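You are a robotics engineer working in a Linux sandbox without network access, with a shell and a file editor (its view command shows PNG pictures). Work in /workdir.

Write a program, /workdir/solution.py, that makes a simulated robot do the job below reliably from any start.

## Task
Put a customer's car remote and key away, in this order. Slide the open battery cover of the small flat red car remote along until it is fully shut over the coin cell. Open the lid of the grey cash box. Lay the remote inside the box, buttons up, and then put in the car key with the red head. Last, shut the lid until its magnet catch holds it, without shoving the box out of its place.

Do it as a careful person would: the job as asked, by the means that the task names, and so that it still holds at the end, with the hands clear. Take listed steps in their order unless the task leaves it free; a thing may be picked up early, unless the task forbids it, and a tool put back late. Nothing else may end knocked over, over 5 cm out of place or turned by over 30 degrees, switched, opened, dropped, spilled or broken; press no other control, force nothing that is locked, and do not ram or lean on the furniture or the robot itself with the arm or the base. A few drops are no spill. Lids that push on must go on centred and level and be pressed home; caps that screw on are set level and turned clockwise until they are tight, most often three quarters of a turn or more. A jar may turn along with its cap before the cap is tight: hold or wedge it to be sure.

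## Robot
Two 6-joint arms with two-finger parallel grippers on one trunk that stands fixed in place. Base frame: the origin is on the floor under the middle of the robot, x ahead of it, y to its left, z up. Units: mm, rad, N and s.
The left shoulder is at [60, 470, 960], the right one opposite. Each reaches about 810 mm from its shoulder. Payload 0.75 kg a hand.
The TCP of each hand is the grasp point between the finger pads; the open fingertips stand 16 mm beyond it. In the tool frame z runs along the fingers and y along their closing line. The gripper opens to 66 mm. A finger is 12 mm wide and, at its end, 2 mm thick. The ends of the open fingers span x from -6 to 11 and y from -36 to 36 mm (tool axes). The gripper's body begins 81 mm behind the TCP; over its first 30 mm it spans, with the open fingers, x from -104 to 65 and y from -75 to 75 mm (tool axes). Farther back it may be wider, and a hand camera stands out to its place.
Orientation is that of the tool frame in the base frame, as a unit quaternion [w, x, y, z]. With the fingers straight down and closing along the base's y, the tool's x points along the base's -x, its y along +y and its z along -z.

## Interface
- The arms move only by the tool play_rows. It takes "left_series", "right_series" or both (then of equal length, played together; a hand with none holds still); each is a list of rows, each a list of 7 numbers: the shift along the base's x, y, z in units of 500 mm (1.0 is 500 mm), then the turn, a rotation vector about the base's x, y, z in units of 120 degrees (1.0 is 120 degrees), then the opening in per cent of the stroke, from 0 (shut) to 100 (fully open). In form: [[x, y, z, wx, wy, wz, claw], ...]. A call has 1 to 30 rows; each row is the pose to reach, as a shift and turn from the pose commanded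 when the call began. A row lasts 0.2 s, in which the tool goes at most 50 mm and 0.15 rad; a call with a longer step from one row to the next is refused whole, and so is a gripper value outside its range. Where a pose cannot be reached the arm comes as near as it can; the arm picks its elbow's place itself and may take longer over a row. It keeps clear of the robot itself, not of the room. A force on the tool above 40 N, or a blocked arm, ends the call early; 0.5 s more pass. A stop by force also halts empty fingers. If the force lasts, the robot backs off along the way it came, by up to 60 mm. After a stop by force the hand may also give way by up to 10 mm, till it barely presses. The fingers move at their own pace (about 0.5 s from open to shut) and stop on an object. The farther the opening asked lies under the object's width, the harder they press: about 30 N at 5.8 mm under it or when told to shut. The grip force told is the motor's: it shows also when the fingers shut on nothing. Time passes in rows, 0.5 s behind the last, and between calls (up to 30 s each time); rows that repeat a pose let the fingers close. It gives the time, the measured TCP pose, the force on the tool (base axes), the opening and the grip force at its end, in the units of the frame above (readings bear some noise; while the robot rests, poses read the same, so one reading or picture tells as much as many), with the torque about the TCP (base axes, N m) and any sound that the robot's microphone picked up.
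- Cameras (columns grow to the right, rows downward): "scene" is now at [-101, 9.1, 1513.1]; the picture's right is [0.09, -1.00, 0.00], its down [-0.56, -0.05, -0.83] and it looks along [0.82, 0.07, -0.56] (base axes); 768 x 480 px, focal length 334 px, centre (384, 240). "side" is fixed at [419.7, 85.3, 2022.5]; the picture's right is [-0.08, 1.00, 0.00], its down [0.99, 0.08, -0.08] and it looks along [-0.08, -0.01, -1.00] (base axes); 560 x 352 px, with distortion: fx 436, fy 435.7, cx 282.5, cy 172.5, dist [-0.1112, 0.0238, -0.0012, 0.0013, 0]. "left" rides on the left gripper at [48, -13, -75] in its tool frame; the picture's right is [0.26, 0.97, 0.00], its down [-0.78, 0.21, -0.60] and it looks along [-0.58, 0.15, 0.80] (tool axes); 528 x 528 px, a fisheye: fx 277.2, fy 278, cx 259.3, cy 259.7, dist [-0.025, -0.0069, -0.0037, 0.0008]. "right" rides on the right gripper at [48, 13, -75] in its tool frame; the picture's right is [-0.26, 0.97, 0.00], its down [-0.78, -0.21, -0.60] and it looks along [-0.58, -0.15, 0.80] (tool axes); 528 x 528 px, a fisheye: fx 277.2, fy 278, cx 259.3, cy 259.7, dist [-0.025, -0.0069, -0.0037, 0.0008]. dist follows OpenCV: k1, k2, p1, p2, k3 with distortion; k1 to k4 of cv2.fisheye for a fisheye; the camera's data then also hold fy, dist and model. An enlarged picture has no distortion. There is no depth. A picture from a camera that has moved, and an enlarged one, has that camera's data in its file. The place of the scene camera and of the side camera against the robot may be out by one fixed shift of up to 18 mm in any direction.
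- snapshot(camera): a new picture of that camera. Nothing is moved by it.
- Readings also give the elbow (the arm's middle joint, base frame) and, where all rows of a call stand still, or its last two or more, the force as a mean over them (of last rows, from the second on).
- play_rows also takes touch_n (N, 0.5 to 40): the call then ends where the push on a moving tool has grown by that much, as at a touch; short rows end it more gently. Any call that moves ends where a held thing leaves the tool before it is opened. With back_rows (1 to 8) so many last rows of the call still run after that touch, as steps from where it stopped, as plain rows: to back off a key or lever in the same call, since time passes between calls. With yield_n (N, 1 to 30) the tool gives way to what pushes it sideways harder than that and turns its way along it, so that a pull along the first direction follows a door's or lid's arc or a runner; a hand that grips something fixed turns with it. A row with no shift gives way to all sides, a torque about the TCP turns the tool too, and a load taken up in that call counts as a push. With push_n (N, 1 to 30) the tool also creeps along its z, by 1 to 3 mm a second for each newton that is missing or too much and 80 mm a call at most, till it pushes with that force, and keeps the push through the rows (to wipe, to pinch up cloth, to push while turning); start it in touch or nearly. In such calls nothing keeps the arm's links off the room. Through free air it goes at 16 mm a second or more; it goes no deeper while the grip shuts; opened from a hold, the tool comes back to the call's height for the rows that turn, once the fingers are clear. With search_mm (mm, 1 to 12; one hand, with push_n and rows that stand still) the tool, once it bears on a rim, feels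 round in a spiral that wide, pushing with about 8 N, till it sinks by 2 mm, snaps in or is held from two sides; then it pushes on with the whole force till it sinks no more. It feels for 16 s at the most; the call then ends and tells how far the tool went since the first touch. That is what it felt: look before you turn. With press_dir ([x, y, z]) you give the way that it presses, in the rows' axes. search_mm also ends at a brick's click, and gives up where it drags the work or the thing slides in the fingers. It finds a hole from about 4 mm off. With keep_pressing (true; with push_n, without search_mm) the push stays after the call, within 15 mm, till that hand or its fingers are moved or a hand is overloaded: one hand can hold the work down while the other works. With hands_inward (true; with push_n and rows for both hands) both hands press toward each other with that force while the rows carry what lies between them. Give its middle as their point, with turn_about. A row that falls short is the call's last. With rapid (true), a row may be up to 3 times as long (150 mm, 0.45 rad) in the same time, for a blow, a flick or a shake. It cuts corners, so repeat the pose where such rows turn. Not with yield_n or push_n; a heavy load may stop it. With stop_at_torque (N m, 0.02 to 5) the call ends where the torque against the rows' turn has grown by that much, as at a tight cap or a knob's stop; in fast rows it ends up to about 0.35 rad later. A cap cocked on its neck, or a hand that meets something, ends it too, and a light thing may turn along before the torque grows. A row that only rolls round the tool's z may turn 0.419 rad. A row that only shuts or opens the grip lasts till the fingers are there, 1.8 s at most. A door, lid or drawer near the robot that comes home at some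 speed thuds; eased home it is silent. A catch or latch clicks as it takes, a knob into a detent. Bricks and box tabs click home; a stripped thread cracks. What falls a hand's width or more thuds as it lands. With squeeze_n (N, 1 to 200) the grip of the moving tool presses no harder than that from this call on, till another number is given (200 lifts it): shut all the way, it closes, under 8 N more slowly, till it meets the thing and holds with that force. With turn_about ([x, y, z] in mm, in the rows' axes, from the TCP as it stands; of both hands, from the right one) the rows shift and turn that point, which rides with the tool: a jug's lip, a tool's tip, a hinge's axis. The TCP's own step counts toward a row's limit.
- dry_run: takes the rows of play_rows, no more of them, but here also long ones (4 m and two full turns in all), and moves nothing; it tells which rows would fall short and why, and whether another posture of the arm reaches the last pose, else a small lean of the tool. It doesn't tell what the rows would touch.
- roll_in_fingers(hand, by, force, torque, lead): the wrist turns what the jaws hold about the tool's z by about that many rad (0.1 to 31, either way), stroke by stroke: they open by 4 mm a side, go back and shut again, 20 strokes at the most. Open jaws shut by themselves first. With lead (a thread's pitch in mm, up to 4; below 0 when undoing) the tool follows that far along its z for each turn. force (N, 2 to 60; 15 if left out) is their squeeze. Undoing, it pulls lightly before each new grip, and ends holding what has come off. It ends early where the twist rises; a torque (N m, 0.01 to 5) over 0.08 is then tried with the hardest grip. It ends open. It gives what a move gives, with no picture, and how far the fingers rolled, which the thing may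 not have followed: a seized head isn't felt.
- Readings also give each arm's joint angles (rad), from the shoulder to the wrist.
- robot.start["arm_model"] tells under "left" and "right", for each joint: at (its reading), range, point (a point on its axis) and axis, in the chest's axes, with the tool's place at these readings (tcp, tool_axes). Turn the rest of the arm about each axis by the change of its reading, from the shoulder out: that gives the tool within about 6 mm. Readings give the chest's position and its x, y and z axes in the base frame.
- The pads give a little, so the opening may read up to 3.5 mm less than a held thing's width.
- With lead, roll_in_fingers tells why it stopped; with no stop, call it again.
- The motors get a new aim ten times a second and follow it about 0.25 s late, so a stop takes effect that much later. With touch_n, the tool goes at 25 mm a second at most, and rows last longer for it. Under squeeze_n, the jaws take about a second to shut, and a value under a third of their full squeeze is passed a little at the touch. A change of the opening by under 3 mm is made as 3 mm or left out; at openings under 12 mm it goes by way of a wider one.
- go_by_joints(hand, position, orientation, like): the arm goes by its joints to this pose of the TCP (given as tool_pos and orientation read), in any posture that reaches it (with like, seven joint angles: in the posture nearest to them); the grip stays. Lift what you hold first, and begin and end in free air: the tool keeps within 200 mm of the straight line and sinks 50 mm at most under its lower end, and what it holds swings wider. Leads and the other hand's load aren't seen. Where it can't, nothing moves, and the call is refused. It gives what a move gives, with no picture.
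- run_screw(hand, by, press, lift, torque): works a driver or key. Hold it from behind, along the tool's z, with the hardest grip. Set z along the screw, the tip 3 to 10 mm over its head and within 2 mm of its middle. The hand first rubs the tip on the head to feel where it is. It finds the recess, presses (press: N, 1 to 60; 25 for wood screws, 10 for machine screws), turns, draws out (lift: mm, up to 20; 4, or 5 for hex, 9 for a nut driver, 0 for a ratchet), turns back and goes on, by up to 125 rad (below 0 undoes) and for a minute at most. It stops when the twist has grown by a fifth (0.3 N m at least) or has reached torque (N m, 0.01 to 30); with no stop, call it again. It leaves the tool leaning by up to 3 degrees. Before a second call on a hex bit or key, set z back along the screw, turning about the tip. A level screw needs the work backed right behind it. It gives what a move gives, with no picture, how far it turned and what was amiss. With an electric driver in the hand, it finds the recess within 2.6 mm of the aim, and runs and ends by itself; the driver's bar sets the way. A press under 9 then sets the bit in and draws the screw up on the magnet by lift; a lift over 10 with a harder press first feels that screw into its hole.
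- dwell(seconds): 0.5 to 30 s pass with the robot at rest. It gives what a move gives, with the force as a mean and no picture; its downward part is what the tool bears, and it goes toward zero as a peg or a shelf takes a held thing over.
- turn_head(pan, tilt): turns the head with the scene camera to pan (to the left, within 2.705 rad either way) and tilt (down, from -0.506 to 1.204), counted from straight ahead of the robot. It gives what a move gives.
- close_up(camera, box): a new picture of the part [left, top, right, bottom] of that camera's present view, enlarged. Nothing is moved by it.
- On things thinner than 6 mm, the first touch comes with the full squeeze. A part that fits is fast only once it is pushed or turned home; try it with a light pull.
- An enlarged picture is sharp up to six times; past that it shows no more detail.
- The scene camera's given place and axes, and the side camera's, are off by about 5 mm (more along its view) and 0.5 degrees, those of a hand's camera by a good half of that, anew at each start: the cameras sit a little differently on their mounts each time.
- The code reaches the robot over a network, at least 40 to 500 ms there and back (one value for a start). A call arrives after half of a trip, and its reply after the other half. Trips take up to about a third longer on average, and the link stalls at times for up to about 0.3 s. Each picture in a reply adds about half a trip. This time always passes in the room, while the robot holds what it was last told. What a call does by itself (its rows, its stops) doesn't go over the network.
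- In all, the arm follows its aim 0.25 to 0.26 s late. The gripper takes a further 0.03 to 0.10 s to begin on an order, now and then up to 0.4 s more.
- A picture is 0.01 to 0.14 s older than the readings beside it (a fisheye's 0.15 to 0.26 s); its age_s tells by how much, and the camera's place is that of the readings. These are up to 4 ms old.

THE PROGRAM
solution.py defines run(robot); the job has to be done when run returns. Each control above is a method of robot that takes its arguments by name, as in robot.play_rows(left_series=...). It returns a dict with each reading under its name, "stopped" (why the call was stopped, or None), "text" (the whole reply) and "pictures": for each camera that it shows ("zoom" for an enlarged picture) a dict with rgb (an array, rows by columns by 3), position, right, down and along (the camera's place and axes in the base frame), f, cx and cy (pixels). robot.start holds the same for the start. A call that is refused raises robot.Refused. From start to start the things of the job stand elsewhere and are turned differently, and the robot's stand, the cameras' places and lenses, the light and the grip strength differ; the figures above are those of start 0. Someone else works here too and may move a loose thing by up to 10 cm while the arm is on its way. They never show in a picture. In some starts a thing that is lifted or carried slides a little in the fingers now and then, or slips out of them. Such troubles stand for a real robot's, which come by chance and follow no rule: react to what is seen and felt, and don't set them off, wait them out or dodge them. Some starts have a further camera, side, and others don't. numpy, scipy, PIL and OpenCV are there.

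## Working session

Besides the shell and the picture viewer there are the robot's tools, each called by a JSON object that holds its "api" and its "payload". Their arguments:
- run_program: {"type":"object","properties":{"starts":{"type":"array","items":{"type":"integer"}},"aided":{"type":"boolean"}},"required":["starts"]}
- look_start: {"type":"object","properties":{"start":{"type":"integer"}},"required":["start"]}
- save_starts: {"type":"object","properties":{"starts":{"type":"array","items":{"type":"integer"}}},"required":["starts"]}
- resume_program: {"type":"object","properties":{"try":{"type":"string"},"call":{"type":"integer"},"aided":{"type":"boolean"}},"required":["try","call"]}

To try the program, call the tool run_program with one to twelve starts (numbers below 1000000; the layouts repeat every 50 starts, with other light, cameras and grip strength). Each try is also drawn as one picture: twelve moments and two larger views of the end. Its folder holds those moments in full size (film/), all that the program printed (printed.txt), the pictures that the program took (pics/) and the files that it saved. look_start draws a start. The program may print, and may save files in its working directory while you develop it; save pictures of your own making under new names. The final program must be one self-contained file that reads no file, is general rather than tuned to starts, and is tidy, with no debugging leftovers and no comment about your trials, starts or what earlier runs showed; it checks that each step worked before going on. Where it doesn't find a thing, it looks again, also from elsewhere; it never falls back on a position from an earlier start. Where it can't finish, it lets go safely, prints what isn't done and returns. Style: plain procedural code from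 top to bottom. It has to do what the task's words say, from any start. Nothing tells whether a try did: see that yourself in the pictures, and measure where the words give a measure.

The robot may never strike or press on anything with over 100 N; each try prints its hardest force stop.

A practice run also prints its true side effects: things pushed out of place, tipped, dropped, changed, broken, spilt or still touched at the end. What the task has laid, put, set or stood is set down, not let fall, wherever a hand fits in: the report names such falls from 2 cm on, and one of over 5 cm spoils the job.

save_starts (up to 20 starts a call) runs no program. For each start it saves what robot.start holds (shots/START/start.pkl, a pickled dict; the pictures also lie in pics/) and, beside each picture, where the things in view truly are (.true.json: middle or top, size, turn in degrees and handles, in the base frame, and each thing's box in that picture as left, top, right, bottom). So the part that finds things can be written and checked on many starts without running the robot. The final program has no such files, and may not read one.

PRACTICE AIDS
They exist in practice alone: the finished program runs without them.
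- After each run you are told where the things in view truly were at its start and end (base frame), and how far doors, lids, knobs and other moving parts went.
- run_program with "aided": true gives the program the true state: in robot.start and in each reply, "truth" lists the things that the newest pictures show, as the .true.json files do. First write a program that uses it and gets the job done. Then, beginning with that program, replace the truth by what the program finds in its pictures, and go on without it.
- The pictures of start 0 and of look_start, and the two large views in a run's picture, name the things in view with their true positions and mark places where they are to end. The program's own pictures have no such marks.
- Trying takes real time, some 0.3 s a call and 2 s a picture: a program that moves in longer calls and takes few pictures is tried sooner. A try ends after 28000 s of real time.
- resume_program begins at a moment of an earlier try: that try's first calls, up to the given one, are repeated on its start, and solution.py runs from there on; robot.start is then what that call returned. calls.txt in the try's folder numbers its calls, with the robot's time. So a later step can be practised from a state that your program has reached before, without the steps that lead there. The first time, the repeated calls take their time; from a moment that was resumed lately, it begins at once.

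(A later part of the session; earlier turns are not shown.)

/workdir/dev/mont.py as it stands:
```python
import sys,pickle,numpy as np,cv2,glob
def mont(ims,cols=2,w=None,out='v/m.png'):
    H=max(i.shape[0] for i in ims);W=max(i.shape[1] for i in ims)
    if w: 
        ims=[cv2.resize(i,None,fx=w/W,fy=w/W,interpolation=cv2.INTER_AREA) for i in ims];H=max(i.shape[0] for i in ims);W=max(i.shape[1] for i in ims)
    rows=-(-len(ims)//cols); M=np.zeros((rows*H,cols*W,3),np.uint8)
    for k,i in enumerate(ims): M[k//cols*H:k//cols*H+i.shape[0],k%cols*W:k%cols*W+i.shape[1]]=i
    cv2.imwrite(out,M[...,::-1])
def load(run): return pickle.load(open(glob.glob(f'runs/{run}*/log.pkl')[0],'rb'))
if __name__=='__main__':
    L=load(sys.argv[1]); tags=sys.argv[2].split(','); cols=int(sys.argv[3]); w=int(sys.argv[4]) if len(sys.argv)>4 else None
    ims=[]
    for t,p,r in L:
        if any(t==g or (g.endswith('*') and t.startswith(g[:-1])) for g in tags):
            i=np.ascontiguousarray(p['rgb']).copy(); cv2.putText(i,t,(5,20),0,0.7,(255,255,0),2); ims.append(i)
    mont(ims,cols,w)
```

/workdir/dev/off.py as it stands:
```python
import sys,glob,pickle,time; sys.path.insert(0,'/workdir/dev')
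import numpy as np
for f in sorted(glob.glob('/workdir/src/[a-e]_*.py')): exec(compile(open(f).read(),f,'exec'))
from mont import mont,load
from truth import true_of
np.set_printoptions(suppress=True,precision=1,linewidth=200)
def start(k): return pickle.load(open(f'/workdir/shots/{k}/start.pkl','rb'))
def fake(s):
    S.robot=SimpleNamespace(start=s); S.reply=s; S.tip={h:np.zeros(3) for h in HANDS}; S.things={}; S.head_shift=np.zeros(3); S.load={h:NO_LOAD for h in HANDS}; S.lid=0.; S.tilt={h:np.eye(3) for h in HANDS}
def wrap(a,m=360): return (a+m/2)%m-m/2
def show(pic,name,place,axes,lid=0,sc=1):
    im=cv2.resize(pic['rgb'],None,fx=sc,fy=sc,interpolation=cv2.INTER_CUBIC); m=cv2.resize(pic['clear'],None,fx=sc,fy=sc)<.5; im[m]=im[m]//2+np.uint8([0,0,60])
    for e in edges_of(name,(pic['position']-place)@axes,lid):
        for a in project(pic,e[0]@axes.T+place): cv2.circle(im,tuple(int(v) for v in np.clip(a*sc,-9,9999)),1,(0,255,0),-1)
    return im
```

```bash
cd /workdir; cat src/e_1move.py src/e_2cover.py
```

```text
# ---------------------------------------------------------------- ways of handling a thing

def ways_at(point, axes, width, cost):
    """Ways of setting the fingertips on a point of a thing, one for each of the axes.

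    The fingertips' lowest corner comes to the point; away is the direction in which the hand comes and goes.
    """
    return SimpleNamespace(tips=point + np.clip(axes[:, 2:, 0] * 40, -5, 5) * axes[..., 0], axes=axes, width=width,
                           away=UP - axes[..., 2] * (0.4, 0.4, 0), cost=cost)


def grips(name):
    """Ways to grip a thing across its width."""
    flip, lean = combinations((1, -1), np.arange(-45, 46, 7.5) * DEG)
    axes = tool_axes(-UP, flip[:, None] * (EX if name == "remote" else EY)) @ about(1, lean)
    return ways_at(UP, axes, WIDTH[name] + 16, lean ** 2)


def presses(name):
    """Ways to press on a thing's top with shut fingers."""
    swing, lean, roll = combinations(np.arange(0, 360, 30) * DEG, vec(5, 25, 42) * DEG, np.arange(0, 360, 90) * DEG)
    axes = about(2, swing) @ about(1, lean) @ tool_axes(-UP, EY) @ about(2, roll)
    return ways_at(vec(0, -28, LID_TOP) if name == "box" else HEIGHT[name] * UP, axes, 0, lean ** 2)


def pinches():
    """Ways to pinch the battery cover along the remote, with the finger at the remote's end a little lower."""
    flip, lean = combinations((1, -1), np.arange(-40, 41, 10) * DEG)
    axes = about(1, lean) @ about(0, -7 * DEG) @ tool_axes(-UP, flip[:, None] * EY)
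    return ways_at(vec(0, 22, 10), axes, 50, 3 * lean ** 2)


def way_costs(name, ways, places, turns, lid):
    """The cost of each hand, pose of a thing and way of handling it."""
    path = ways.tips[:, None] + vec(0, 40, CARRY)[:, None] * ways.away[:, None]
    tips = places[:, None, None] + apply(turns[:, None, None], path)
    axes = turns[:, None, None] @ ways.axes[:, None]
    obstacles = blocks(lid, without=(name,))
    return np.array([path_cost(hand, joints_for(hand, tips, axes), ways.width, obstacles, touching=20) + ways.cost
                     for hand in HANDS])


def cheapest(ways, cost, places, turns):
    """The plan with the least of these costs by hand, pose and way."""
    side, pose, way = np.unravel_index(np.argmin(varied(cost)), cost.shape)
    return SimpleNamespace(cost=cost[side, pose, way], hand=HANDS[side], tip=ways.tips[way], axes=ways.axes[way],
                           away=ways.away[way], place=places[pose], turn=turns[pose])


def present_pose(name):
    return S.things[name][0][None], S.things[name][1][None]


def footprint(name, places, turns, wider=0):
    middle, half = BLOCK[name]
    spread = vec(*itertools.product(np.linspace(-1, 1, 5), np.linspace(-1, 1, 5), (0,)))
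    return places[:, None] + apply(turns[:, None], middle + spread * (vec(*half) + wider))


def room_for(name, places, turns):
    return gap_to(footprint(name, places, turns), blocks(without=(name,))).min(1)


def bare(name, places, turns):
    """In which of these poses a thing would lie on bare bench, as the head's camera shows it."""
    points = footprint(name, places, turns, 14)
    warm = sample(S.view, S.view["warm"], points)
    bench = np.median(sample(S.view, S.view["warm"], vec(*itertools.product(range(330, 450, 20), range(-450, 450, 20), (BENCH,)))))
    known = gap_to(points, blocks()[1:]) < 22
    return (np.mean((np.abs(warm - bench) > 0.12) & ~known, 1) < 0.1) & (points[..., 0].min(1) > BENCH_FRONT)


# ---------------------------------------------------------------- dragging and carrying

def drag(name, plan):
    """Slides a thing over the bench under the shut fingertips."""
    hand, (place, axes) = plan.hand, S.things[name]
    by = (plan.place - place) @ axes
    press, weight = (11, BOX_WEIGHT) if name == "box" else (5, 0)
    if not arrive(hand, name, plan.tip + 95 * plan.away, plan.axes, STROKE):
        return False
    move(hand, [(plan.tip + 30 * plan.away, plan.axes, 0)], 10, hold=2)
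    sight(hand, name)
    move(hand, [(plan.tip + 8 * UP, plan.axes, 0)], 6)
    move(hand, [(plan.tip, plan.axes, 0)], 3, -press * UP)
    move(hand, [(in_frame(hand)[0] + by, plan.axes, 0)], 3, 0.25 * (press + weight) * unit(by) - press * UP)
    stay(hand, 0, 3)
    return shift(hand, 60 * plan.away, 10)


def holds(hand, name):
    return abs(read_width(hand) - WIDTH[name] + 1) < 5


def carry(name, plan):
    """Picks a thing up, carries it and sets it down by touch. True if it is then seen in its new place."""
    hand, tip, axes, away = plan.hand, plan.tip, plan.axes, plan.away
    wide, tight = WIDTH[name] + 18, WIDTH[name] - 10
    if not arrive(hand, name, tip + 95 * away, axes, STROKE):
        return False
    move(hand, [(tip + 35 * away, axes, wide)], 12)
    if sight(hand, name) is None:
        return False
    move(hand, [(tip + 10 * UP, axes, wide)], 6)
    move(hand, [(tip - 2 * UP, axes, wide)], 3, -2 * UP)
    stay(hand, wide, 1, -1 * UP)
    stay(hand, tight, 6, -1 * UP)
    if not holds(hand, name):
        return False
    offset = S.frame[hand][0] - S.things.pop(name)[0]
    points = footprint(name, np.zeros((1, 3)), np.eye(3)[None])[0, ::2]
    S.load[hand] = np.column_stack([(points - tip) @ axes, np.full(len(points), HEIGHT[name] / 2 + 4)])
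    move(hand, [(tip + 15 * UP, axes, tight), (tip + CARRY * away, axes, tight)], 10, NO_FORCE)
    box_place, box_axes = S.things["box"]
    place, turned = (plan.place - box_place) @ box_axes, box_axes.T @ plan.turn
    tip, axes, away = place + turned @ tip, turned @ axes, turned @ away
    if not holds(hand, name) or not approach(hand, "box", tip + CARRY * away, axes, tight) or not holds(hand, name):
        return False
    if place[2] < 1 or sight(hand, "box", 40, S.lid) is None:
        S.frame[hand] = (box_place + offset, box_axes)
    move(hand, [(tip + 65 * away, axes, tight), (tip + 14 * away, axes, tight)], 8, NO_FORCE)
    move(hand, [(tip - 5 * UP, axes, tight)], 3, -3 * UP)
    stay(hand, WIDTH[name] + 14, 5, -1 * UP)
    S.load[hand] = NO_LOAD
    shift(hand, 70 * away, 10)
    seen_place, seen_axes = S.frame[hand]
    S.frame[hand] = (seen_place + seen_axes @ place, seen_axes @ turned)
    if sight(hand, name, 25) is None:
        return False
    at = box_place + box_axes @ ((S.frame[hand][0] - seen_place) @ seen_axes)
    S.things[name] = (vec(*at[:2], plan.place[2]), box_axes @ seen_axes.T @ S.frame[hand][1])
    return True


def spare_poses(name):
    """Poses to which a thing may be carried on its way: along the bench's front, or on the shut lid."""
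    x, y, yaw = combinations((340, 380), np.arange(-400, 401, 40), np.arange(0, 360, 30) * DEG)
    places, turns = np.column_stack([x, y, BENCH + 0 * x]), about(2, yaw)
    box_place, box_axes = S.things["box"]
    outside = np.any(np.abs((places - box_place) @ box_axes)[:, :2] > (BOX_X, BOX_Y), 1)
    free = outside & (room_for(name, places, turns) > 20) & bare(name, places, turns)
    if S.lid:
        return places[free], turns[free]
    x, y, yaw = combinations((-45, 0, 45), (-42, 42), (0, np.pi))
    return (np.vstack([places[free], box_place + np.column_stack([x, y, LID_TOP + 0 * x]) @ box_axes.T]),
            np.vstack([turns[free], box_axes @ about(2, yaw + (name == "remote") * np.pi / 2)]))


def dragged_poses(name):
    """The thing's present pose, and those to which it could be dragged from there."""
    place, axes = S.things[name]
    way, far = combinations(np.arange(0, 360, 30) * DEG, (30, 55, 80))
    by, turns = far[:, None] * about(2, way)[..., 0], np.tile(axes, (len(way), 1, 1))
    least = min(room_for(name, *present_pose(name))[0], 10)
    free = np.all([(room_for(name, place + k * by, turns) > least - 1) & bare(name, place + k * by, turns) for k in (0.3, 0.6, 1)], 0)
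    free &= place[2] < BENCH + 1
    return np.vstack([place, place + by[free]]), np.vstack([axes[None], turns[free]])


def plan_detour(name, onward):
    """The first move (drag or carry, and its plan) that brings a thing to a much better place, or None.

    Onward gives the cost of what is to be done with the thing for any of its poses.
    """
    if S.things[name][0][2] < BENCH + 1 and onward(*present_pose(name))[0] < 1.5 * DETOUR:
        return None
    near = dragged_poses(name)
    places, turns = (np.vstack(pair) for pair in zip(near, spare_poses(name)))
    value = onward(places, turns) + 1000 * (places[:, 2] > BENCH + 1)
    stay_put = value[0]
    gripped = way_costs(name, grips(name), places, turns, S.lid)
    for _ in range(2):
        value = np.minimum(value, DETOUR + (gripped + (gripped + value[:, None]).min(1, keepdims=True)).min((0, 2)))
    value += 0.004 * norm(places - places[0])
    value[0] = np.inf
    pressed = way_costs(name, presses(name), *near, S.lid)
    moves = ((carry, cheapest(grips(name), gripped[:, :1] + gripped + value[:, None], places, turns)),
             (drag, cheapest(presses(name), pressed[:, :1] + pressed + value[:len(near[0]), None], *near)))
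    action, plan = min(moves, key=lambda pair: pair[1].cost)
    return (action, plan) if plan.cost + DETOUR < stay_put else None


def put_within_reach(name, onward):
    """Moves a thing out of a place where it is cramped or too far from the hand that needs it."""
    for _ in range(5):
        detour = plan_detour(name, onward)
        if detour is None:
            return
        action, plan = detour
        done = action(name, plan)
        if not done:
            let_go()
        survey(("box",) if done and action is carry else ("box", name))


def slide_box(place):
    ways, (start, axes) = presses("box"), S.things["box"]
    poses = np.array([start, place]), np.array([axes, axes])
    cost = way_costs("box", ways, *poses, 0.0).sum(1, keepdims=True)
    if not drag("box", cheapest(ways, cost, poses[0][1:], poses[1][1:])):
        let_go()
    survey(("box",))


# ---------------------------------------------------------------- the battery cover

def cover_gap(hand, picture):
    """How many mm the cover stands open, told by where its three ribs and its edges lie."""
    return S.cover_gap(hand, picture)


def shut_cover():
    """Slides the cover up to its detent with a fingertip, then pinches it home against the remote's end."""
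    survey(("box", "remote", "key"))
    put_within_reach("remote", lambda *poses: way_costs("remote", pinches(), *poses, 0.0).min((0, 2)))
    plan = cheapest(pinches(), way_costs("remote", pinches(), *present_pose("remote"), 0.0), *present_pose("remote"))
    hand = plan.hand

    def pose(y, z, width):
        return plan.tip + vec(0, y - 22, z - 10) + max(z - 25, 0) * (plan.away - UP), plan.axes, width

    if not arrive(hand, "remote", *pose(10, 105, STROKE)):
        return False
    for _ in range(5):
        move(hand, [pose(15, 55, STROKE)], 12)
        picture = sight(hand, "remote", 25)
        if picture is None:
            return False
        gap = cover_gap(hand, picture)
        if gap < 1.5:
            shift(hand, 40 * plan.away, 15)
            return True
        if gap > 8:
            move(hand, [pose(24 - gap, 30, 0)], 6, hold=3)
            if sight(hand, "remote") is None:
                return False
            move(hand, [pose(24 - gap, 20, 0)], 4)
            move(hand, [pose(24 - gap, 15, 0)], 2, -5 * UP)
            move(hand, [pose(23, 15, 0)], 3, -5 * UP)
        else:
            move(hand, [pose(22, 28, 50)], 6)
            if sight(hand, "remote") is None:
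                return False
            move(hand, [pose(22, 17, 50)], 4)
            move(hand, [pose(22, 10, 50)], 2, -4 * UP)
            stay(hand, 50, 1, -5 * UP)
            stay(hand, 22, 8, -5 * UP)
            stay(hand, 46, 3)
        shift(hand, 25 * UP, 8)
    return False
```

```bash
cd /workdir; cat src/e_3lid.py src/e_4stow.py src/e_5job.py; cat mkdev.sh; cat dev/harness.py
```

```text
# ---------------------------------------------------------------- the lid

def under_tab(tab, back, z, angle=0.0):
    """The pose with the lower fingertip at the wall under the tab, or so far back from there."""
    away = -tab.axes[..., 2] * (1, 1, 0) - 0.4 * EY
    return on_lid(vec(0, -BOX_Y + 2, z), angle) + tab.offset + back * away, tab.axes, 60


def plan_tab(hand):
    """The best ways to put a fingertip under the lid's tab, each with its joint angles and its cost."""
    x, yaw, pitch, roll, flip = combinations((-23, 23), np.arange(-70, 71, 10) * DEG, vec(12, 20, 28) * DEG, (0, -0.35), (1, -1))
    axes = about(2, yaw) @ about(0, -pitch) @ about(1, roll * np.sin(yaw)) @ tool_axes(EY, flip[:, None] * UP)
    offset = x[:, None] * EX + 30 * flip[:, None] * axes[..., 1] - np.clip(40 * axes[:, 1:2, 0], -5, 5) * axes[..., 0]
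    tabs = SimpleNamespace(axes=axes, offset=offset)
    tips = [under_tab(tabs, *at)[0] for at in ((32, 100), (20, 44), (2, 44), (2, TAB_Z, AJAR))]
    q = joints_at(hand, "box", np.stack(tips, 1), axes[:, None])
    cost = path_cost(hand, q[:, :3], 60, blocks(), touching=96) + strain(q[:, 3]) / 2
    cost = varied(cost + 0.1 * (roll == 0) + yaw ** 4 + 8 * (pitch - 12 * DEG) + 100 * ((np.abs(yaw) > 45 * DEG) & (x * yaw < 0)))
    return [SimpleNamespace(x=x[i], axes=axes[i], offset=offset[i], q=q[i], cost=cost[i]) for i in np.argsort(cost)[:8]]


def plan_hold(hand, tab):
    """The best way to hold the box down by the ledge of its rim while the other hand lifts the tab."""
    spots = [(side * BOX_X, y, side, 0) for side in (1, -1) for y in (-60, -35)]
    spot, lean = combinations(range(len(spots)), np.arange(-50, 51, 10) * DEG)
    x, y, out_x, out_y = vec(*spots)[spot.astype(int)].T
    point, out = np.column_stack([x, y, 0 * x]), np.column_stack([out_x, out_y, 0 * x])
    slant = (12 * DEG + 0.07 * np.abs(lean))[:, None]
    along = -np.cos(slant) * (np.cos(lean)[:, None] * UP + np.sin(lean)[:, None] * np.cross(UP, out)) - np.sin(slant) * out
    axes = tool_axes(along, np.cross(out, along))
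    point = point - 5 * axes[..., 0]
    q = joints_at(hand, "box", np.stack([point + 135 * UP, point + 10 * out + 68 * UP, point + 50 * UP], 1), axes[:, None])
    cost = path_cost(hand, q, 6, blocks(), touching=96)
    for other in tab.q[[0, 1, 3]]:
        cost += crowding(clearance(hand, q[:, 2], 6, [], other)) / 2
    lift = np.arange(4.0, 20)[:, None]
    load = BOX_WEIGHT + HOLD_FORCE - lift
    upright = (np.abs(HOLD_FORCE * x - lift * tab.x) < 117 * load) & (HOLD_FORCE * y + 88 * lift < 76 * load)
    cost = varied(cost + 0.3 * np.sum(~upright, 0) + 10 * lean ** 2)
    best = np.argmin(cost)
    return SimpleNamespace(point=point[best], out=out[best], axes=axes[best], cost=cost[best])


def astride(way, angle, width, depth=CAGE_DEPTH, below=0.0):
    """The pose with the fingers astride the lid's side edge, the lower one so far below its skirt."""
    side, flip, radius, yaw_shut, pitch_shut, yaw_open, pitch_open = way
    share = angle / LID_STOP
    yaw, pitch = yaw_shut + (yaw_open - yaw_shut) * share, pitch_shut + (pitch_open - pitch_shut) * share
    along = np.stack([-side * np.cos(yaw) * np.cos(pitch), np.sin(yaw) * np.cos(pitch), -np.sin(pitch)], -1)
    axes = tool_axes(along, np.multiply.outer(flip, UP))
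    edge = np.stack([side * BOX_X, HINGE[1] - radius, HINGE[2] - below + 0 * side], -1)
    tip = edge + along * depth / np.abs(along[..., :1]) + np.asarray(flip * width / 2)[..., None] * axes[..., 1]
    return on_lid(tip, angle), about(0, -angle) @ axes, width


def plan_swing(hand, tab=None):
    """The best way to take the lid's side edge between the fingers through its whole swing, and its cost."""
    ways = combinations((1, -1), (1, -1), (110, 140), vec(-30, 0, 30) * DEG, vec(5, 25) * DEG, vec(-30, 0, 30) * DEG, vec(-20, 0, 20) * DEG)
    poses = [astride(ways, AJAR, STROKE, -25), astride(ways, 6 * DEG, STROKE, 5)]
    poses += [astride(ways, angle * DEG, STROKE) for angle in (20, 40, 60, 80, 105)] + [astride(ways, LID_STOP, STROKE, -45)]
    q = joints_at(hand, "box", np.stack([pose[0] for pose in poses], 1), np.stack([pose[1] for pose in poses], 1))
    cost = path_cost(hand, q, STROKE, blocks(without=("box",))) + np.sum(ways[3:] ** 2, 0) + 0.01 * (140 - ways[2])
    if tab:
        cost += crowding(clearance(hand, q[:, :3], STROKE, [], tab.q[3]).min(-1))
    cost = varied(cost)
    return ways[:, np.argmin(cost)], cost.min()


def plan_opening():
    """Which hand holds the box and then swings the lid, and the ways of all three."""
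    best = None
    for hand in HANDS:
        for tab in plan_tab(OTHER[hand]):
            if best is None or tab.cost < best[0]:
                hold, (swing, cost) = plan_hold(hand, tab), plan_swing(hand, tab)
                if best is None or tab.cost + hold.cost + cost < best[0]:
                    best = (tab.cost + hold.cost + cost, hand, hold, tab, swing)
    return best


def best_place_to_open():
    """Where the box is, or if the hands can't get at its lid there, a place a little nearer."""
    place, axes = S.things["box"]
    shifts, costs = [vec(0, 0, 0)], [plan_opening()[0]]
    if costs[0] > 1.5 * DETOUR:
        for far, way in itertools.product((20, 35), vec(-45, 0, 45) * DEG):
            moved = place - far * about(2, way)[:, 0]
            S.things["box"] = (moved, axes)
            free = norm(moved - S.box_place) < 42 and all(room_for(name, *present_pose(name))[0] > 4 for name in BLOCK)
            shifts.append(moved - place)
            costs.append(plan_opening()[0] + 0.12 * far + 2 if free else np.inf)
        S.things["box"] = (place, axes)
    return place + shifts[np.argmin(costs)]


def hold_box(hand, hold):
    """Slides a fingertip down the lid's wall onto the ledge of the rim and presses there."""
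    def pose(out, z):
        return hold.point + out * hold.out + z * UP, hold.axes, 6

    if not arrive(hand, "box", *pose(0, 135)):
        return False
    for deeper in (0, 2, 4):
        move(hand, [pose(12, 95), pose(10, 72)] if not deeper else [pose(10, 72)], 12)
        sight(hand, "box")
        move(hand, [pose(-1 - deeper, 66)], 3, -1 * hold.out)
        move(hand, [pose(-3 - deeper, 46)], 2, -2 * hold.out)
        tip = in_frame(hand)[0]
        move(hand, [(tip - 2 * hold.out, hold.axes, 6)], 0.4, -7 * hold.out - HOLD_FORCE * UP)
        if in_frame(hand)[0][2] > max(38, tip[2] - 10):
            return True
        shift(hand, 14 * hold.out + 10 * UP, 5)
    return False


def break_catch(hand, tab):
    """Lifts the tab with a fingertip, harder and harder, till the magnet lets go, and holds the lid ajar."""
    def height():
        return (in_frame(hand)[0] - tab.offset)[2]

    if not arrive(hand, "box", *under_tab(tab, 32, 100)):
        return False
    move(hand, [under_tab(tab, 22, 46)], 12)
    sight(hand, "box")
    move(hand, [under_tab(tab, 12, 44), under_tab(tab, 0, 44)], 4, 2 * EY)
    move(hand, [under_tab(tab, 0, 60)], 4, EY + 2 * UP)
    shut = max(height(), TAB_Z)
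    for angle in np.arange(4, 36, 2) * DEG:
        if not move(hand, [under_tab(tab, 0, TAB_Z + 170 * max(angle - AJAR, 0), min(angle, AJAR))], 200, EY + 2 * UP):
            return False
        if height() > shut + 12:
            return move(hand, [under_tab(tab, 0, TAB_Z, AJAR)], 5, EY + 3 * UP)
    return False


def lid_angle(hand, picture):
    return S.lid_angle(hand, picture)


def open_lid():
    """One hand holds the box down and the other frees the lid; then the first swings it open."""
    survey(("box", "remote", "key"))
    if S.lid:
        return True
    for _ in range(2):
        for name in ("remote", "key"):
            put_within_reach(name, stowing_cost(name))
        place = best_place_to_open()
        if norm(place - S.things["box"][0]) < 1:
            break
        slide_box(place)
    _, hand, hold, tab, way = plan_opening()
    lifter = OTHER[hand]
    if not hold_box(hand, hold) or not break_catch(lifter, tab):
        return False
    stay(hand, 6, 3)
    shift(hand, 25 * hold.out + 30 * UP, 8)
    S.lid = AJAR
    tip, axes, _ = astride(way, AJAR, STROKE, -45)
    if not arrive(hand, "box", tip + 50 * UP, axes, STROKE, AJAR):
        return False
    move(hand, [astride(way, AJAR, STROKE, -22, 7)], 12)
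    angle = lid_angle(hand, sight(hand, "box", 0, AJAR))
    if angle < 9 * DEG:
        return False
    move(hand, [astride(way, angle, STROKE, -10, 7), astride(way, angle, STROKE, below=7)], 5, NO_FORCE)
    move(hand, [astride(way, angle + 5 * DEG, STROKE)], 4, 3 * UP)
    shift(lifter, -50 * tab.axes[:, 2], 10)
    angles = np.linspace(angle + 5 * DEG, 100 * DEG, 12)
    move(hand, [astride(way, a, np.interp(a, (30 * DEG, 60 * DEG), (STROKE, 46))) for a in angles], 8, NO_FORCE)
    move(hand, [astride(way, LID_STOP, STROKE, below=18)], 5, NO_FORCE)
    move(hand, [astride(way, LID_STOP, STROKE, -45, 18)], 10, NO_FORCE)
    S.lid = LID_STOP
    shift(lifter, 60 * UP, 20)
    survey(("box",))
    return S.lid > 0


def shut_lid():
    """Swings the lid down with its side edge between the fingers and eases it onto its catch."""
    survey(("box",))
    if not S.lid:
        return True
    (way, _), hand = min(((plan_swing(hand), hand) for hand in HANDS), key=lambda plan: plan[0][1])
    if not arrive(hand, "box", *astride(way, LID_STOP, STROKE, -45, 18), LID_STOP):
        return False
    move(hand, [astride(way, LID_STOP, STROKE, -15, 18), astride(way, LID_STOP, STROKE, below=18)], 8)
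    angles = np.linspace(98 * DEG, AJAR, 12)
    move(hand, [astride(way, a, np.interp(a, (30 * DEG, 60 * DEG), (STROKE, 46))) for a in angles], 8, NO_FORCE)
    sight(hand, "box", 0, AJAR)
    move(hand, [astride(way, 10 * DEG, STROKE, 24), astride(way, 5 * DEG, STROKE, 4), astride(way, 4 * DEG, STROKE, -25)], 3, 2 * UP)
    S.lid = 0.0
    shift(hand, 50 * UP, 15)
    survey(("box",))
    return not S.lid


# ---------------------------------------------------------------- into the box

def poses_in_box(name):
    """Poses of a thing on the box's floor, and the cost of each hand, pose and grip for setting it down."""
    x, y, yaw = combinations(np.arange(-80, 81, 20), np.arange(-40, 41, 20), np.arange(0, 360, 20) * DEG)
    place, axes = S.things["box"]
    places, turns = place + np.column_stack([x, y, FLOOR + 0 * x]) @ axes.T, axes @ about(2, yaw)
    room = room_for(name, places, turns)
    places, turns, room = places[room > 10], turns[room > 10], room[room > 10]
    cost = way_costs(name, grips(name), places, turns, LID_STOP) + 0.1 * np.maximum(25 - room, 0)[:, None]
    if name == "remote":
        key_places, key_turns, key_cost = poses_in_box("key")
        key_cost = key_cost.min((0, 2))
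        points = np.concatenate([footprint("key", key_places, key_turns),
                                 key_places[:, None] + apply(key_turns[:, None], vec((0, 30, 5), (0, -30, 5)))], 1)
        middle, half = BLOCK[name]
        for i, (p, a) in enumerate(zip(places, turns)):
            apart = gap_to(points, [(p + a @ middle, a, half)]).min(1) > 14
            cost[:, i] += np.min(key_cost + 200 * ~apart) - key_cost.min()
    return places, turns, cost


def stowing_cost(name):
    """A function that gives, for any poses of a thing, the cost of bringing it into the open box."""
    setting_down = poses_in_box(name)[2].min(1, keepdims=True)
    return lambda *poses: (way_costs(name, grips(name), *poses, LID_STOP) + setting_down).min((0, 2))


def stow(name):
    survey(("box", name))
    put_within_reach(name, stowing_cost(name))
    places, turns, cost = poses_in_box(name)
    return carry(name, cheapest(grips(name), cost + way_costs(name, grips(name), *present_pose(name), LID_STOP), places, turns))


# ---------------------------------------------------------------- the job

def set_up(robot):
    S.robot, S.reply, S.things, S.lid, S.heard, S.attempt = robot, robot.start, {}, 0.0, "", 0
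    S.head_shift = np.zeros(3)
    S.chance = np.random.default_rng(0)
    S.tip = {hand: np.zeros(3) for hand in HANDS}
    S.command = {hand: (*read_pose(hand), read_width(hand)) for hand in HANDS}
    S.tip = {hand: find_fingertips(hand) for hand in HANDS}
    S.force = {hand: NO_FORCE for hand in HANDS}
    S.load = {hand: NO_LOAD for hand in HANDS}
    S.tilt = {hand: np.eye(3) for hand in HANDS}
    S.frame = {hand: (np.zeros(3), np.eye(3)) for hand in HANDS}
    S.lag = {hand: (np.column_stack([(0, 10, 12, 0, 0, 0), (4, 19, 10, 5, 7, 4)]) / 1000,
                    np.tile(np.diag([6e-3, 4e-3]) ** 2, (6, 1, 1))) for hand in HANDS}
    S.reply = robot.turn_head(pan=0.1, tilt=0.8)


def let_go():
    """Opens the fingers and draws the hands back from whatever they are at."""
    for hand in HANDS:
        S.load[hand] = NO_LOAD
        if read_tip(hand)[2] < BENCH + 230:
            stay(hand, max(S.command[hand][2], min(read_width(hand) + 14, STROKE)), 3)
            along = in_frame(hand)[1][:, 2]
            shift(hand, -50 * along if along[2] > -0.6 else 70 * UP - 10 * along, 10)


def leave_box_in_place():
    """Slides the shut box back if it has shifted."""
    if norm(S.things["box"][0] - S.box_place) > 14:
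        slide_box(S.box_place)
    return norm(S.things["box"][0] - S.box_place) <= 14


STEPS = (("shutting the battery cover", shut_cover), ("opening the box", open_lid),
         ("laying the remote in the box", lambda: stow("remote")), ("putting the key in the box", lambda: stow("key")),
         ("shutting the box", shut_lid), ("leaving the box in its place", leave_box_in_place))


def run(robot):
    set_up(robot)
    for number, (_, step) in enumerate(STEPS):
        try:
            if number == 0:
                align_head_camera()
            for S.attempt in range(5):
                if step():
                    break
                let_go()
            else:
                raise Stuck("five attempts failed")
        except (Stuck, robot.Refused) as trouble:
            print(f"Not done: {', '.join(what for what, _ in STEPS[number:])} ({trouble}).")
            break
    for hand in HANDS:
        go_home(hand)
#!/bin/sh
cat src/[a-e]_*.py > solution.py; echo "ONLY = ($1,)" >> solution.py; cat dev/harness.py >> solution.py; python3 -m py_compile solution.py


# ================================================================ dev harness
import pickle, traceback
np.set_printoptions(suppress=True, precision=1, linewidth=200)
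DEV = SimpleNamespace(log=[], pics=[], T={}, short=[], peak=0)
def note(*a, short=False):
    t = f"{S.reply.get('clock', 0):5.0f} " + " ".join(str(x) for x in a); DEV.log.append(t)
    if short: DEV.short.append(t.strip())
class Spy:
    def __init__(self, robot): self.r, self.start, self.Refused = robot, robot.start, robot.Refused; self.take(robot.start)
    def take(self, r):
        for t in r.get('truth', []): DEV.T.setdefault(t['name'], {}).update(t)
    def __getattr__(self, name):
        def call(**kw):
            r = getattr(self.r, name)(**kw); self.take(r)
            if r.get('stopped'): note('STOP', r['stopped'][:90], short=True)
            for k in r:
                if 'out of reach' in k or 'clear of' in k: note('SHORT', k[:5], r[k][:90], short=True)
            if r.get('heard'): note('HEARD', r['heard'], short=True)
            return r
        return call
def true_state():
    T = DEV.T
    if 'cash box lid' not in T: return ''
    g = lambda n, k: T.get(n, {}).get(k)
    return f"lid {g('cash box lid','now')} piv {g('cash box lid','pivot')} cov {g('red car remote battery cover','now')} rem {g('red car remote','centre')} key {g('car key','centre')}"
def keep(tag, picture, hand=None, **more):
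    DEV.pics.append((tag, {k: v for k, v in picture.items() if k not in ('red', 'is_red', 'light', 'warm', 'clear')},
                     dict({k: v for k, v in S.reply.items() if k != 'pictures'}, T=pickle.loads(pickle.dumps(DEV.T)), tip=S.tip, hand=hand, lid=S.lid,
                          frame=S.frame.get(hand), tilt=S.tilt.get(hand), things=dict(S.things), **more)))
def wrapped(name, after):
    f = globals()[name]
    def g(*a, **k):
        r = f(*a, **k); after(r, *a, **k); return r
    g.__name__ = name; globals()[name] = g
def hand_txt(h): return f"{h[0]} at {in_frame(h)[0]} w{read_width(h):.1f} g{S.reply[h+'_grip_force']:.0f} F{np.round(vec(*S.reply[h+'_contact_force'])@S.frame[h][1]).astype(int)}"
wrapped('move', lambda r, h, goals, *a, **k: note(' move', hand_txt(h), 'e', in_frame(h)[0] - goals[-1][0]))
wrapped('stay', lambda r, h, *a, **k: note(' stay', hand_txt(h)))
wrapped('travel', lambda r, h, goal, w: note(' travel', h[0], 'e', read_tip(h) - pose_at(h, goal)[0], 'q', np.round(goal, 2).tolist()))
wrapped('fit', lambda r, *a, **k: setattr(DEV, 'q', r[2]))
wrapped('snapshot', lambda r, cam: setattr(DEV, 'pic', r))
def after_sight(r, h, name, within=0, lid=0.0):
    keep(f"{len(DEV.pics)}_{name}", DEV.pic, h, name=name, seen_lid=lid)
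    note(f'sight#{len(DEV.pics)-1}', name, 'ok' if r is not None else 'NONE', f'q{DEV.q:.2f}', 'd', S.frame[h][0] - S.things.get(name, S.frame[h])[0], 'tilt', rotvec_of(S.tilt[h]) / DEG, 'tip', in_frame(h)[0], short=r is None)
wrapped('sight', after_sight)
def after_survey(r, names):
    keep(f"{len(DEV.pics)}_scene", S.view)
    note(f'survey#{len(DEV.pics)-1}', {n[0]: [*np.round(S.things[n][0][:2]).astype(int).tolist(), round(yaw_of(S.things[n][1]) / DEG)] for n in names}, 'lid', round(S.lid / DEG), '|', true_state())
wrapped('survey', after_survey)
def peek(tag):
    keep(f"{len(DEV.pics)}_{tag}", S.robot.snapshot(camera='scene')['pictures']['scene']); return true_state()
for n in ('drag', 'carry'): wrapped(n, lambda r, name, plan, n=n: note(n, name, plan.hand[0], f'c{plan.cost:.0f}', r, short=True))
for n in ('hold_box', 'break_catch'): wrapped(n, lambda r, h, p, n=n: note(n, h[0], r, peek(n).split(' cov')[0], short=True))
wrapped('plan_opening', lambda r: note('plan', round(r[0], 1), r[1], 'hold', r[2].point, r[2].axes[:, 2] * 10, 'tab', r[3].x, r[3].axes[:, 2] * 10, 'way', r[4][:3], r[4][3:] / DEG))
def true_cover(h, picture):
    keep(f"{len(DEV.pics)}_cover", enlarged(picture, h, S.frame[h][0] + 13 * UP, 55), h); g = DEV.T['red car remote battery cover']['now']
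    note('cover', g, short=True); return g
def true_lid(h, picture):
    peek('ajar'); g = DEV.T['cash box lid']['now']; note('ajar', g, short=True); return g * DEG
S.cover_gap, S.lid_angle = true_cover, true_lid
def timed(what, step):
    def g():
        r = step(); note('==', what, r, short=True); return r
    return what, g
STEPS = [timed(*s) for i, s in enumerate(STEPS) if i in ONLY]
real_run = run
def run(robot):
    try: real_run(Spy(robot))
    except Exception: DEV.short.append(traceback.format_exc()[-600:])
    open('log.txt', 'w').write("\n".join(DEV.log) + "\n"); pickle.dump(DEV.pics, open('log.pkl', 'wb'))
    print("; ".join(DEV.short))
```

View /workdir/start0/pics/000_scene.png

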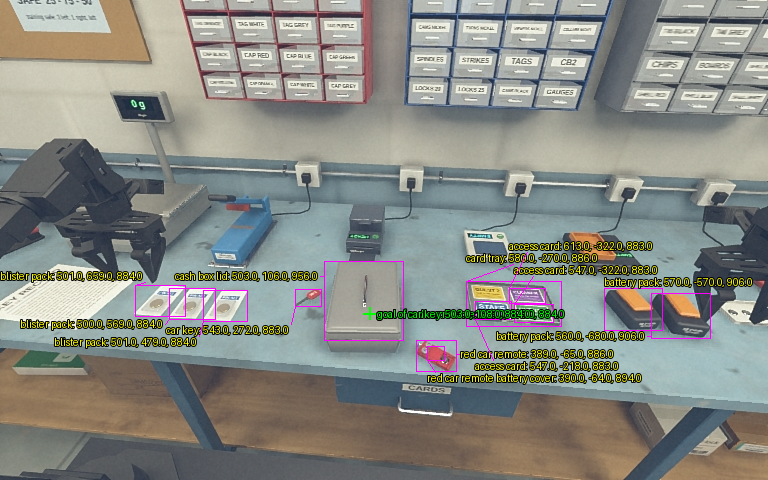

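```bash
cd /workdir; cat dev/x3.py; cat dev/vs.py; ls runs | tail -30; cat dev/truth.py | head -40; python3 -c "
import json,glob
f=glob.glob('shots/1/pics/*scene.true.json')[0]
print(open(f).read()[:3500])"
```

```text
def x3():
    survey(("box", "remote", "key"))
    _, hand, hold, tab, way = plan_opening(); B = OTHER[hand]
    note('lean', round(np.arcsin(hold.axes[:, 2] @ np.cross(UP, hold.out)) / DEG), short=True)
    if not hold_box(hand, hold): return True
    a = in_frame(hand)[0]
    if not arrive(B, "box", *under_tab(tab, 32, 100)): return True
    move(B, [under_tab(tab, 22, 46)], 12); sight(B, "box")
    move(B, [under_tab(tab, 12, 44), under_tab(tab, 0, 44)], 4, 2 * EY)
    o = []
    for z in range(52, 140, 7):
        move(B, [under_tab(tab, 0, z)], 200, EY + 2 * UP); peek('lift')
        l = DEV.T['cash box lid']; h = (in_frame(B)[0] - tab.offset)[2]
        o.append(f"{h:.0f}/{-S.reply[B + '_contact_force'][2]:.0f}N/{l['now']:.1f}/{l['centre'][2] - 956:.0f}/{(in_frame(hand)[0] - a)[2]:.0f}")
        if l['now'] > 3 or h > 80: break
    note(*o, short=True)
    shift(B, -10 * UP, 3); let_go()
    return True
STEPS = [('x', x3)]
exec(open('/workdir/dev/off.py').read())
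def runlog(run): return pickle.load(open(glob.glob(f'/workdir/runs/{run}*/log.pkl')[0],'rb'))
def restore(entry):
    tag,p,r=entry; fake(r); S.tip=r['tip']; S.things=r['things']; S.lid=r['lid']; return prepared(p,r['hand'] or 'scene'),r
def true_box(r):
    l=r['T']['cash box lid']; ex=-vec(*l['axis']); ex=unit(ex*(1,1,0)); ey=np.cross(UP,ex); H=vec(*l['pivot'])
    return vec(*(H-86.5*ey)[:2],BENCH),np.column_stack([ex,ey,UP]),l['now']*DEG
if __name__=='__main__':
    ims=[]
    for a in sys.argv[2:]:
        run,ks=a.split(':'); L=runlog(run)
        for k in ks.split(','):
            p,r=restore(L[int(k)]); h=r['hand']
            if h and 'name' in r:
                tip=read_tip(h); pl,ax=r['frame']; t=r['tilt']; im=show(p,r['name'],tip+t@(pl-tip),t@ax,r['seen_lid'])
            else: im=p['rgb'].copy()
            cv2.putText(im,L[int(k)][0],(5,25),0,0.9,(255,255,0),2); ims.append(im)
    mont(ims,min(len(ims),4),int(sys.argv[1]))
013_start10
014_start22
014_start26
014_start4
015_start6
016_start6
017_start6
018_start6
019_start4
020_start6
021_start6
022_start6
023_start6
024_start6
025_start6
026_start1
026_start6
027_start4
027_start9
028_start9
029_start9
030_start9
031_start26
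031_start36
031_start4
031_start43
031_start7
032_start33
033_start1
034_start28
import json,glob,numpy as np
def true_of(i):
    T={}
    for f in glob.glob(f'/workdir/shots/{i}/pics/*.true.json'):
        for t in json.load(open(f))['things']: T.setdefault(t['name'],{}).update(t)
    l=T['cash box lid']; H=np.array(l['pivot']); ex=-np.array(l['axis']); ey=H-np.array(l['handles'][0]); ey[2]=0; ey/=np.linalg.norm(ey); B=H-86.5*ey
    out={'box':(B[0],B[1],np.degrees(np.arctan2(-ey[0],ey[1])))}
    for k,n in (('remote','red car remote'),('key','car key')): out[k]=(*T[n]['centre'][:2],T[n]['yaw'])
    return out,T
{"time_s": 0.0, "things": [{"name": "red car remote battery cover", "centre": [336.0, -190.0, 894.0], "handles": [[331.0, -195.0, 895.0]], "moves": "slides", "axis": [0.65, 0.76, 0.0], "now": 24.0, "shut_open": [0.0, 24.0], "box": [403, 240, 421, 254]}, {"name": "cash box lid", "centre": [438.0, -19.0, 956.0], "handles": [[423.0, -103.0, 940.0]], "moves": "turns", "axis": [-0.99, 0.17, 0.0], "pivot": [453.0, 68.0, 934.0], "now": -0.0, "shut_open": [0.0, 105.0], "box": [266, 163, 362, 264]}, {"name": "red car remote", "centre": [335.0, -191.0, 886.0], "size": [40.0, 80.0, 13.0], "yaw": 139.0, "tilt": 0, "foot_top_z": [880.0, 893.0], "box": [390, 235, 435, 264]}, {"name": "car key", "centre": [311.0, 208.0, 883.0], "size": [78.0, 26.0, 7.0], "yaw": -104.0, "tilt": 0, "foot_top_z": [880.0, 887.0], "box": [184, 294, 228, 307]}, {"name": "blister pack", "centre": [450.0, 470.0, 884.0], "size": [70.0, 110.0, 9.0], "yaw": -87.0, "tilt": 0, "foot_top_z": [880.0, 889.0], "box": [48, 244, 99, 296]}, {"name": "blister pack", "centre": [451.0, 379.0, 884.0], "size": [70.0, 110.0, 9.0], "yaw": -88.0, "tilt": 0, "foot_top_z": [880.0, 889.0], "box": [99, 236, 146, 286]}, {"name":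 "red car remote unlock button", "centre": [343.0, -166.0, 896.0], "handles": [[343.0, -166.0, 898.0]], "moves": "slides", "axis": [0.0, 0.0, -1.0], "now": -0.0, "shut_open": [0.0, 2.0], "box": [397, 242, 404, 249]}, {"name": "blister pack", "centre": [450.0, 560.0, 884.0], "size": [70.0, 110.0, 9.0], "yaw": -90.0, "tilt": 0, "foot_top_z": [880.0, 889.0], "box": [0, 252, 53, 303]}, {"name": "red car remote lock button", "centre": [358.0, -179.0, 896.0], "handles": [[358.0, -179.0, 898.0]], "moves": "slides", "axis": [0.0, 0.0, -1.0], "now": -0.0, "shut_open": [0.0, 2.0], "box": [401, 236, 408, 243]}, {"name": "coin cell", "centre": [321.0, -208.0, 890.0], "size": [19.0, 19.0, 3.0], "yaw": 139.0, "tilt": 0, "foot_top_z": [888.0, 891.0], "box": [418, 248, 428, 257]}, {"name": "cash box", "centre": [438.0, -17.0, 906.0], "size": [250.0, 168.0, 53.0], "yaw": -10.0, "tilt": 0, "foot_top_z": [880.0, 933.0], "box": [269, 191, 361, 277]}, {"name": "access card", "centre": [497.0, -318.0, 883.0], "size": [85.0, 54.0, 1.0], "yaw": -91.0, "tilt": 0, "foot_top_z": [883.0, 884.0], "box": [425, 177, 467, 198]}, {"name": "card tray", "centre": [530.0, -370.0, 886.0], "size": [220.0, 140.0, 12.0], "yaw": -90.0, "tilt": 0, "foot_top_z": [880.0, 892.0], "box": [411, 149, 516, 203]}, {"name": "access card", "centre": [563.0, -318.0, 883.0], "size": [85.0, 54.0, 1.0], "yaw": -90.0, "tilt": 0, "foot_top_z": [883.0, 884.0], "box": [417, 160, 457, 179]}, {"name": "access card", "centre": [497.0, -422.0, 883.0], "size": [85.0, 54.0, 1.0], "yaw": -91.0, "tilt": 0, "foot_top_z": [883.0, 884.0], "box": [467, 171, 509, 190]}]}
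```

```bash
cd /workdir; for r in 031_start4 031_start7 031_start26 031_start36 034_start28; do echo == $r; cat runs/$r/printed.txt | cut -c1-900; done; echo; sed -n '/plan/,$p' runs/031_start4/log.txt | cut -c1-170; cat dev/off.py
```

```text
== 031_start4
20 lean 0; 42 hold_box l True lid -0.0 piv [452.0, 93.0, 935.0]; 62 52/11N/-0.0/0/0 56/16N/0.1/1/0 58/21N/0.3/1/0 74/14N/5.6/9/0; 62 HEARD click
== 031_start7
19 lean 0; 36 hold_box r True lid -0.0 piv [531.0, 27.0, 935.0]; 58 50/10N/-0.0/0/0 56/14N/0.1/1/0 56/16N/0.2/1/0 76/10N/7.1/11/0; 62 HEARD click
== 031_start26
21 lean 0; 42 hold_box r True lid -0.0 piv [516.0, 16.0, 935.0]; 66 55/10N/0.0/0/-0 56/16N/0.1/1/-0 57/21N/0.2/1/-0 77/10N/7.1/11/-0; 70 HEARD click
== 031_start36
19 lean -10; 40 hold_box r True lid -0.0 piv [434.0, -34.0, 935.0]; 58 50/14N/-0.0/0/0 62/11N/-0.0/0/0 71/14N/-0.0/0/0 76/10N/-0.0/0/0 87/12N/-0.0/0/0
== 034_start28


   20 plan 1.0 left hold [-129.9  -35.    -1. ] [ 2.1 -0.  -9.8] tab -23.0 [ 0.   9.8 -2.1] way [ -1.  -1. 140.] [0. 5. 0. 0.]
   20 lean 0
   32  travel l e [ 0.8 -1.9 -7.4] q [-1.19, 0.53, 1.03, 0.16, 1.44, 2.3]
   32 sight#4 box ok q0.85 d [ 3.6  1.  -5.1] tilt [ 2.2 -2.1  0. ] tip [-131.6  -38.7  131.6]
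   35  move l at [-141.3  -34.6   65.4] w6.2 g0 F[ 3 -3  6] e [-1.4  0.4 -5.5]
   35 sight#5 box ok q0.67 d [ 7.2  1.6 -5.5] tilt [ 2.4 -1.6  0. ] tip [-144.6  -35.5   65.8]
   37  move l at [-129.6  -34.4   60.9] w6.2 g0 F[-15  13  -5] e [-0.7  0.6 -4.1]
   40  move l at [-122.8  -37.4   54.1] w6.1 g0 F[ 3 -8 19] e [ 4.1 -2.4  9.1]
   42  move l at [-117.3  -37.9   54.1] w6.4 g1 F[-20  11  22] e [ 3.4 -0.5  0. ]
   42 hold_box l True lid -0.0 piv [452.0, 93.0, 935.0]
   51  travel r e [-0.9  0.8 -9.2] q [0.73, 0.21, 2.11, 2.33, 0.69, 2.14]
   51 sight#7 box ok q0.53 d [ 13.2 -17.7  -2.3] tilt [-1.9 -4.4  0. ] tip [ -43.1 -107.2  122.5]
   53  move r at [ -23.4 -107.5   73.5] w60.0 g0 F[-1  2  7] e [-0.4 -1.4 -1.9]
   53 sight#8 box ok q0.80 d [ 11.3 -13.7  -4.8] tilt [-1.7 -4.   0. ] tip [ -21.4 -110.3   76. ]
   57  move r at [-22.4 -74.8  73.6] w60.0 g0 F[ -6 -18   5] e [0.6 0.9 0.2]
   58  move r at [-25.3 -75.7  81. ] w60.2 g1 F[  8  10 -11] e [-2.3  0.  -0.4]
   59  move r at [-24.3 -74.9  85.7] w60.6 g2 F[ -1  -5 -16] e [-1.3  0.8 -2.7]
   60  move r at [-24.  -74.4  87.5] w61.0 g3 F[  1  -3 -21] e [-1.   1.3 -7.9]
   62  move r at [-23.9 -73.9 103.5] w60.4 g1 F[ -1  -4 -14] e [-0.9  1.8  1.2]
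   62 52/11N/-0.0/0/0 56/16N/0.1/1/0 58/21N/0.3/1/0 74/14N/5.6/9/0
   62 HEARD click
   64  move r at [-23.9 -74.8  86.2] w60.4 g2 F[3 3 4] e [-0.  -0.9 -7.3]
   65  stay l at [-115.1  -36.6   53.8] w20.2 g0 F[-7  8 -3]
   68  move l at [-117.8  -36.8  127.7] w20.2 g0 F[ -1   1 -10] e [-0.6 -0.2 -5.9]
   69  stay r at [-27.6 -74.6  85.8] w66.0 g0 F[-3 -5  1]
   71  move r at [ -29.1 -122.8   96.7] w66.0 g0 F[ 6 13 -7] e [-2.5  0.7  0.4]
   81  travel l e [-2.2  1.9  1.6] q [0.0, -0.14, 1.39, 0.0, 1.89, 0.0]
   90  travel r e [-4.5  6.3  6. ] q [0.0, -0.14, 1.39, 0.0, 1.89, 0.0]
import sys,glob,pickle,time; sys.path.insert(0,'/workdir/dev')
import numpy as np
for f in sorted(glob.glob('/workdir/src/[a-e]_*.py')): exec(compile(open(f).read(),f,'exec'))
from mont import mont,load
from truth import true_of
np.set_printoptions(suppress=True,precision=1,linewidth=200)
def start(k): return pickle.load(open(f'/workdir/shots/{k}/start.pkl','rb'))
def fake(s):
    S.robot=SimpleNamespace(start=s); S.reply=s; S.tip={h:np.zeros(3) for h in HANDS}; S.things={}; S.head_shift=np.zeros(3); S.load={h:NO_LOAD for h in HANDS}; S.lid=0.; S.tilt={h:np.eye(3) for h in HANDS}
def wrap(a,m=360): return (a+m/2)%m-m/2
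def show(pic,name,place,axes,lid=0,sc=1):
    im=cv2.resize(pic['rgb'],None,fx=sc,fy=sc,interpolation=cv2.INTER_CUBIC); m=cv2.resize(pic['clear'],None,fx=sc,fy=sc)<.5; im[m]=im[m]//2+np.uint8([0,0,60])
    for e in edges_of(name,(pic['position']-place)@axes,lid):
        for a in project(pic,e[0]@axes.T+place): cv2.circle(im,tuple(int(v) for v in np.clip(a*sc,-9,9999)),1,(0,255,0),-1)
    return im
```

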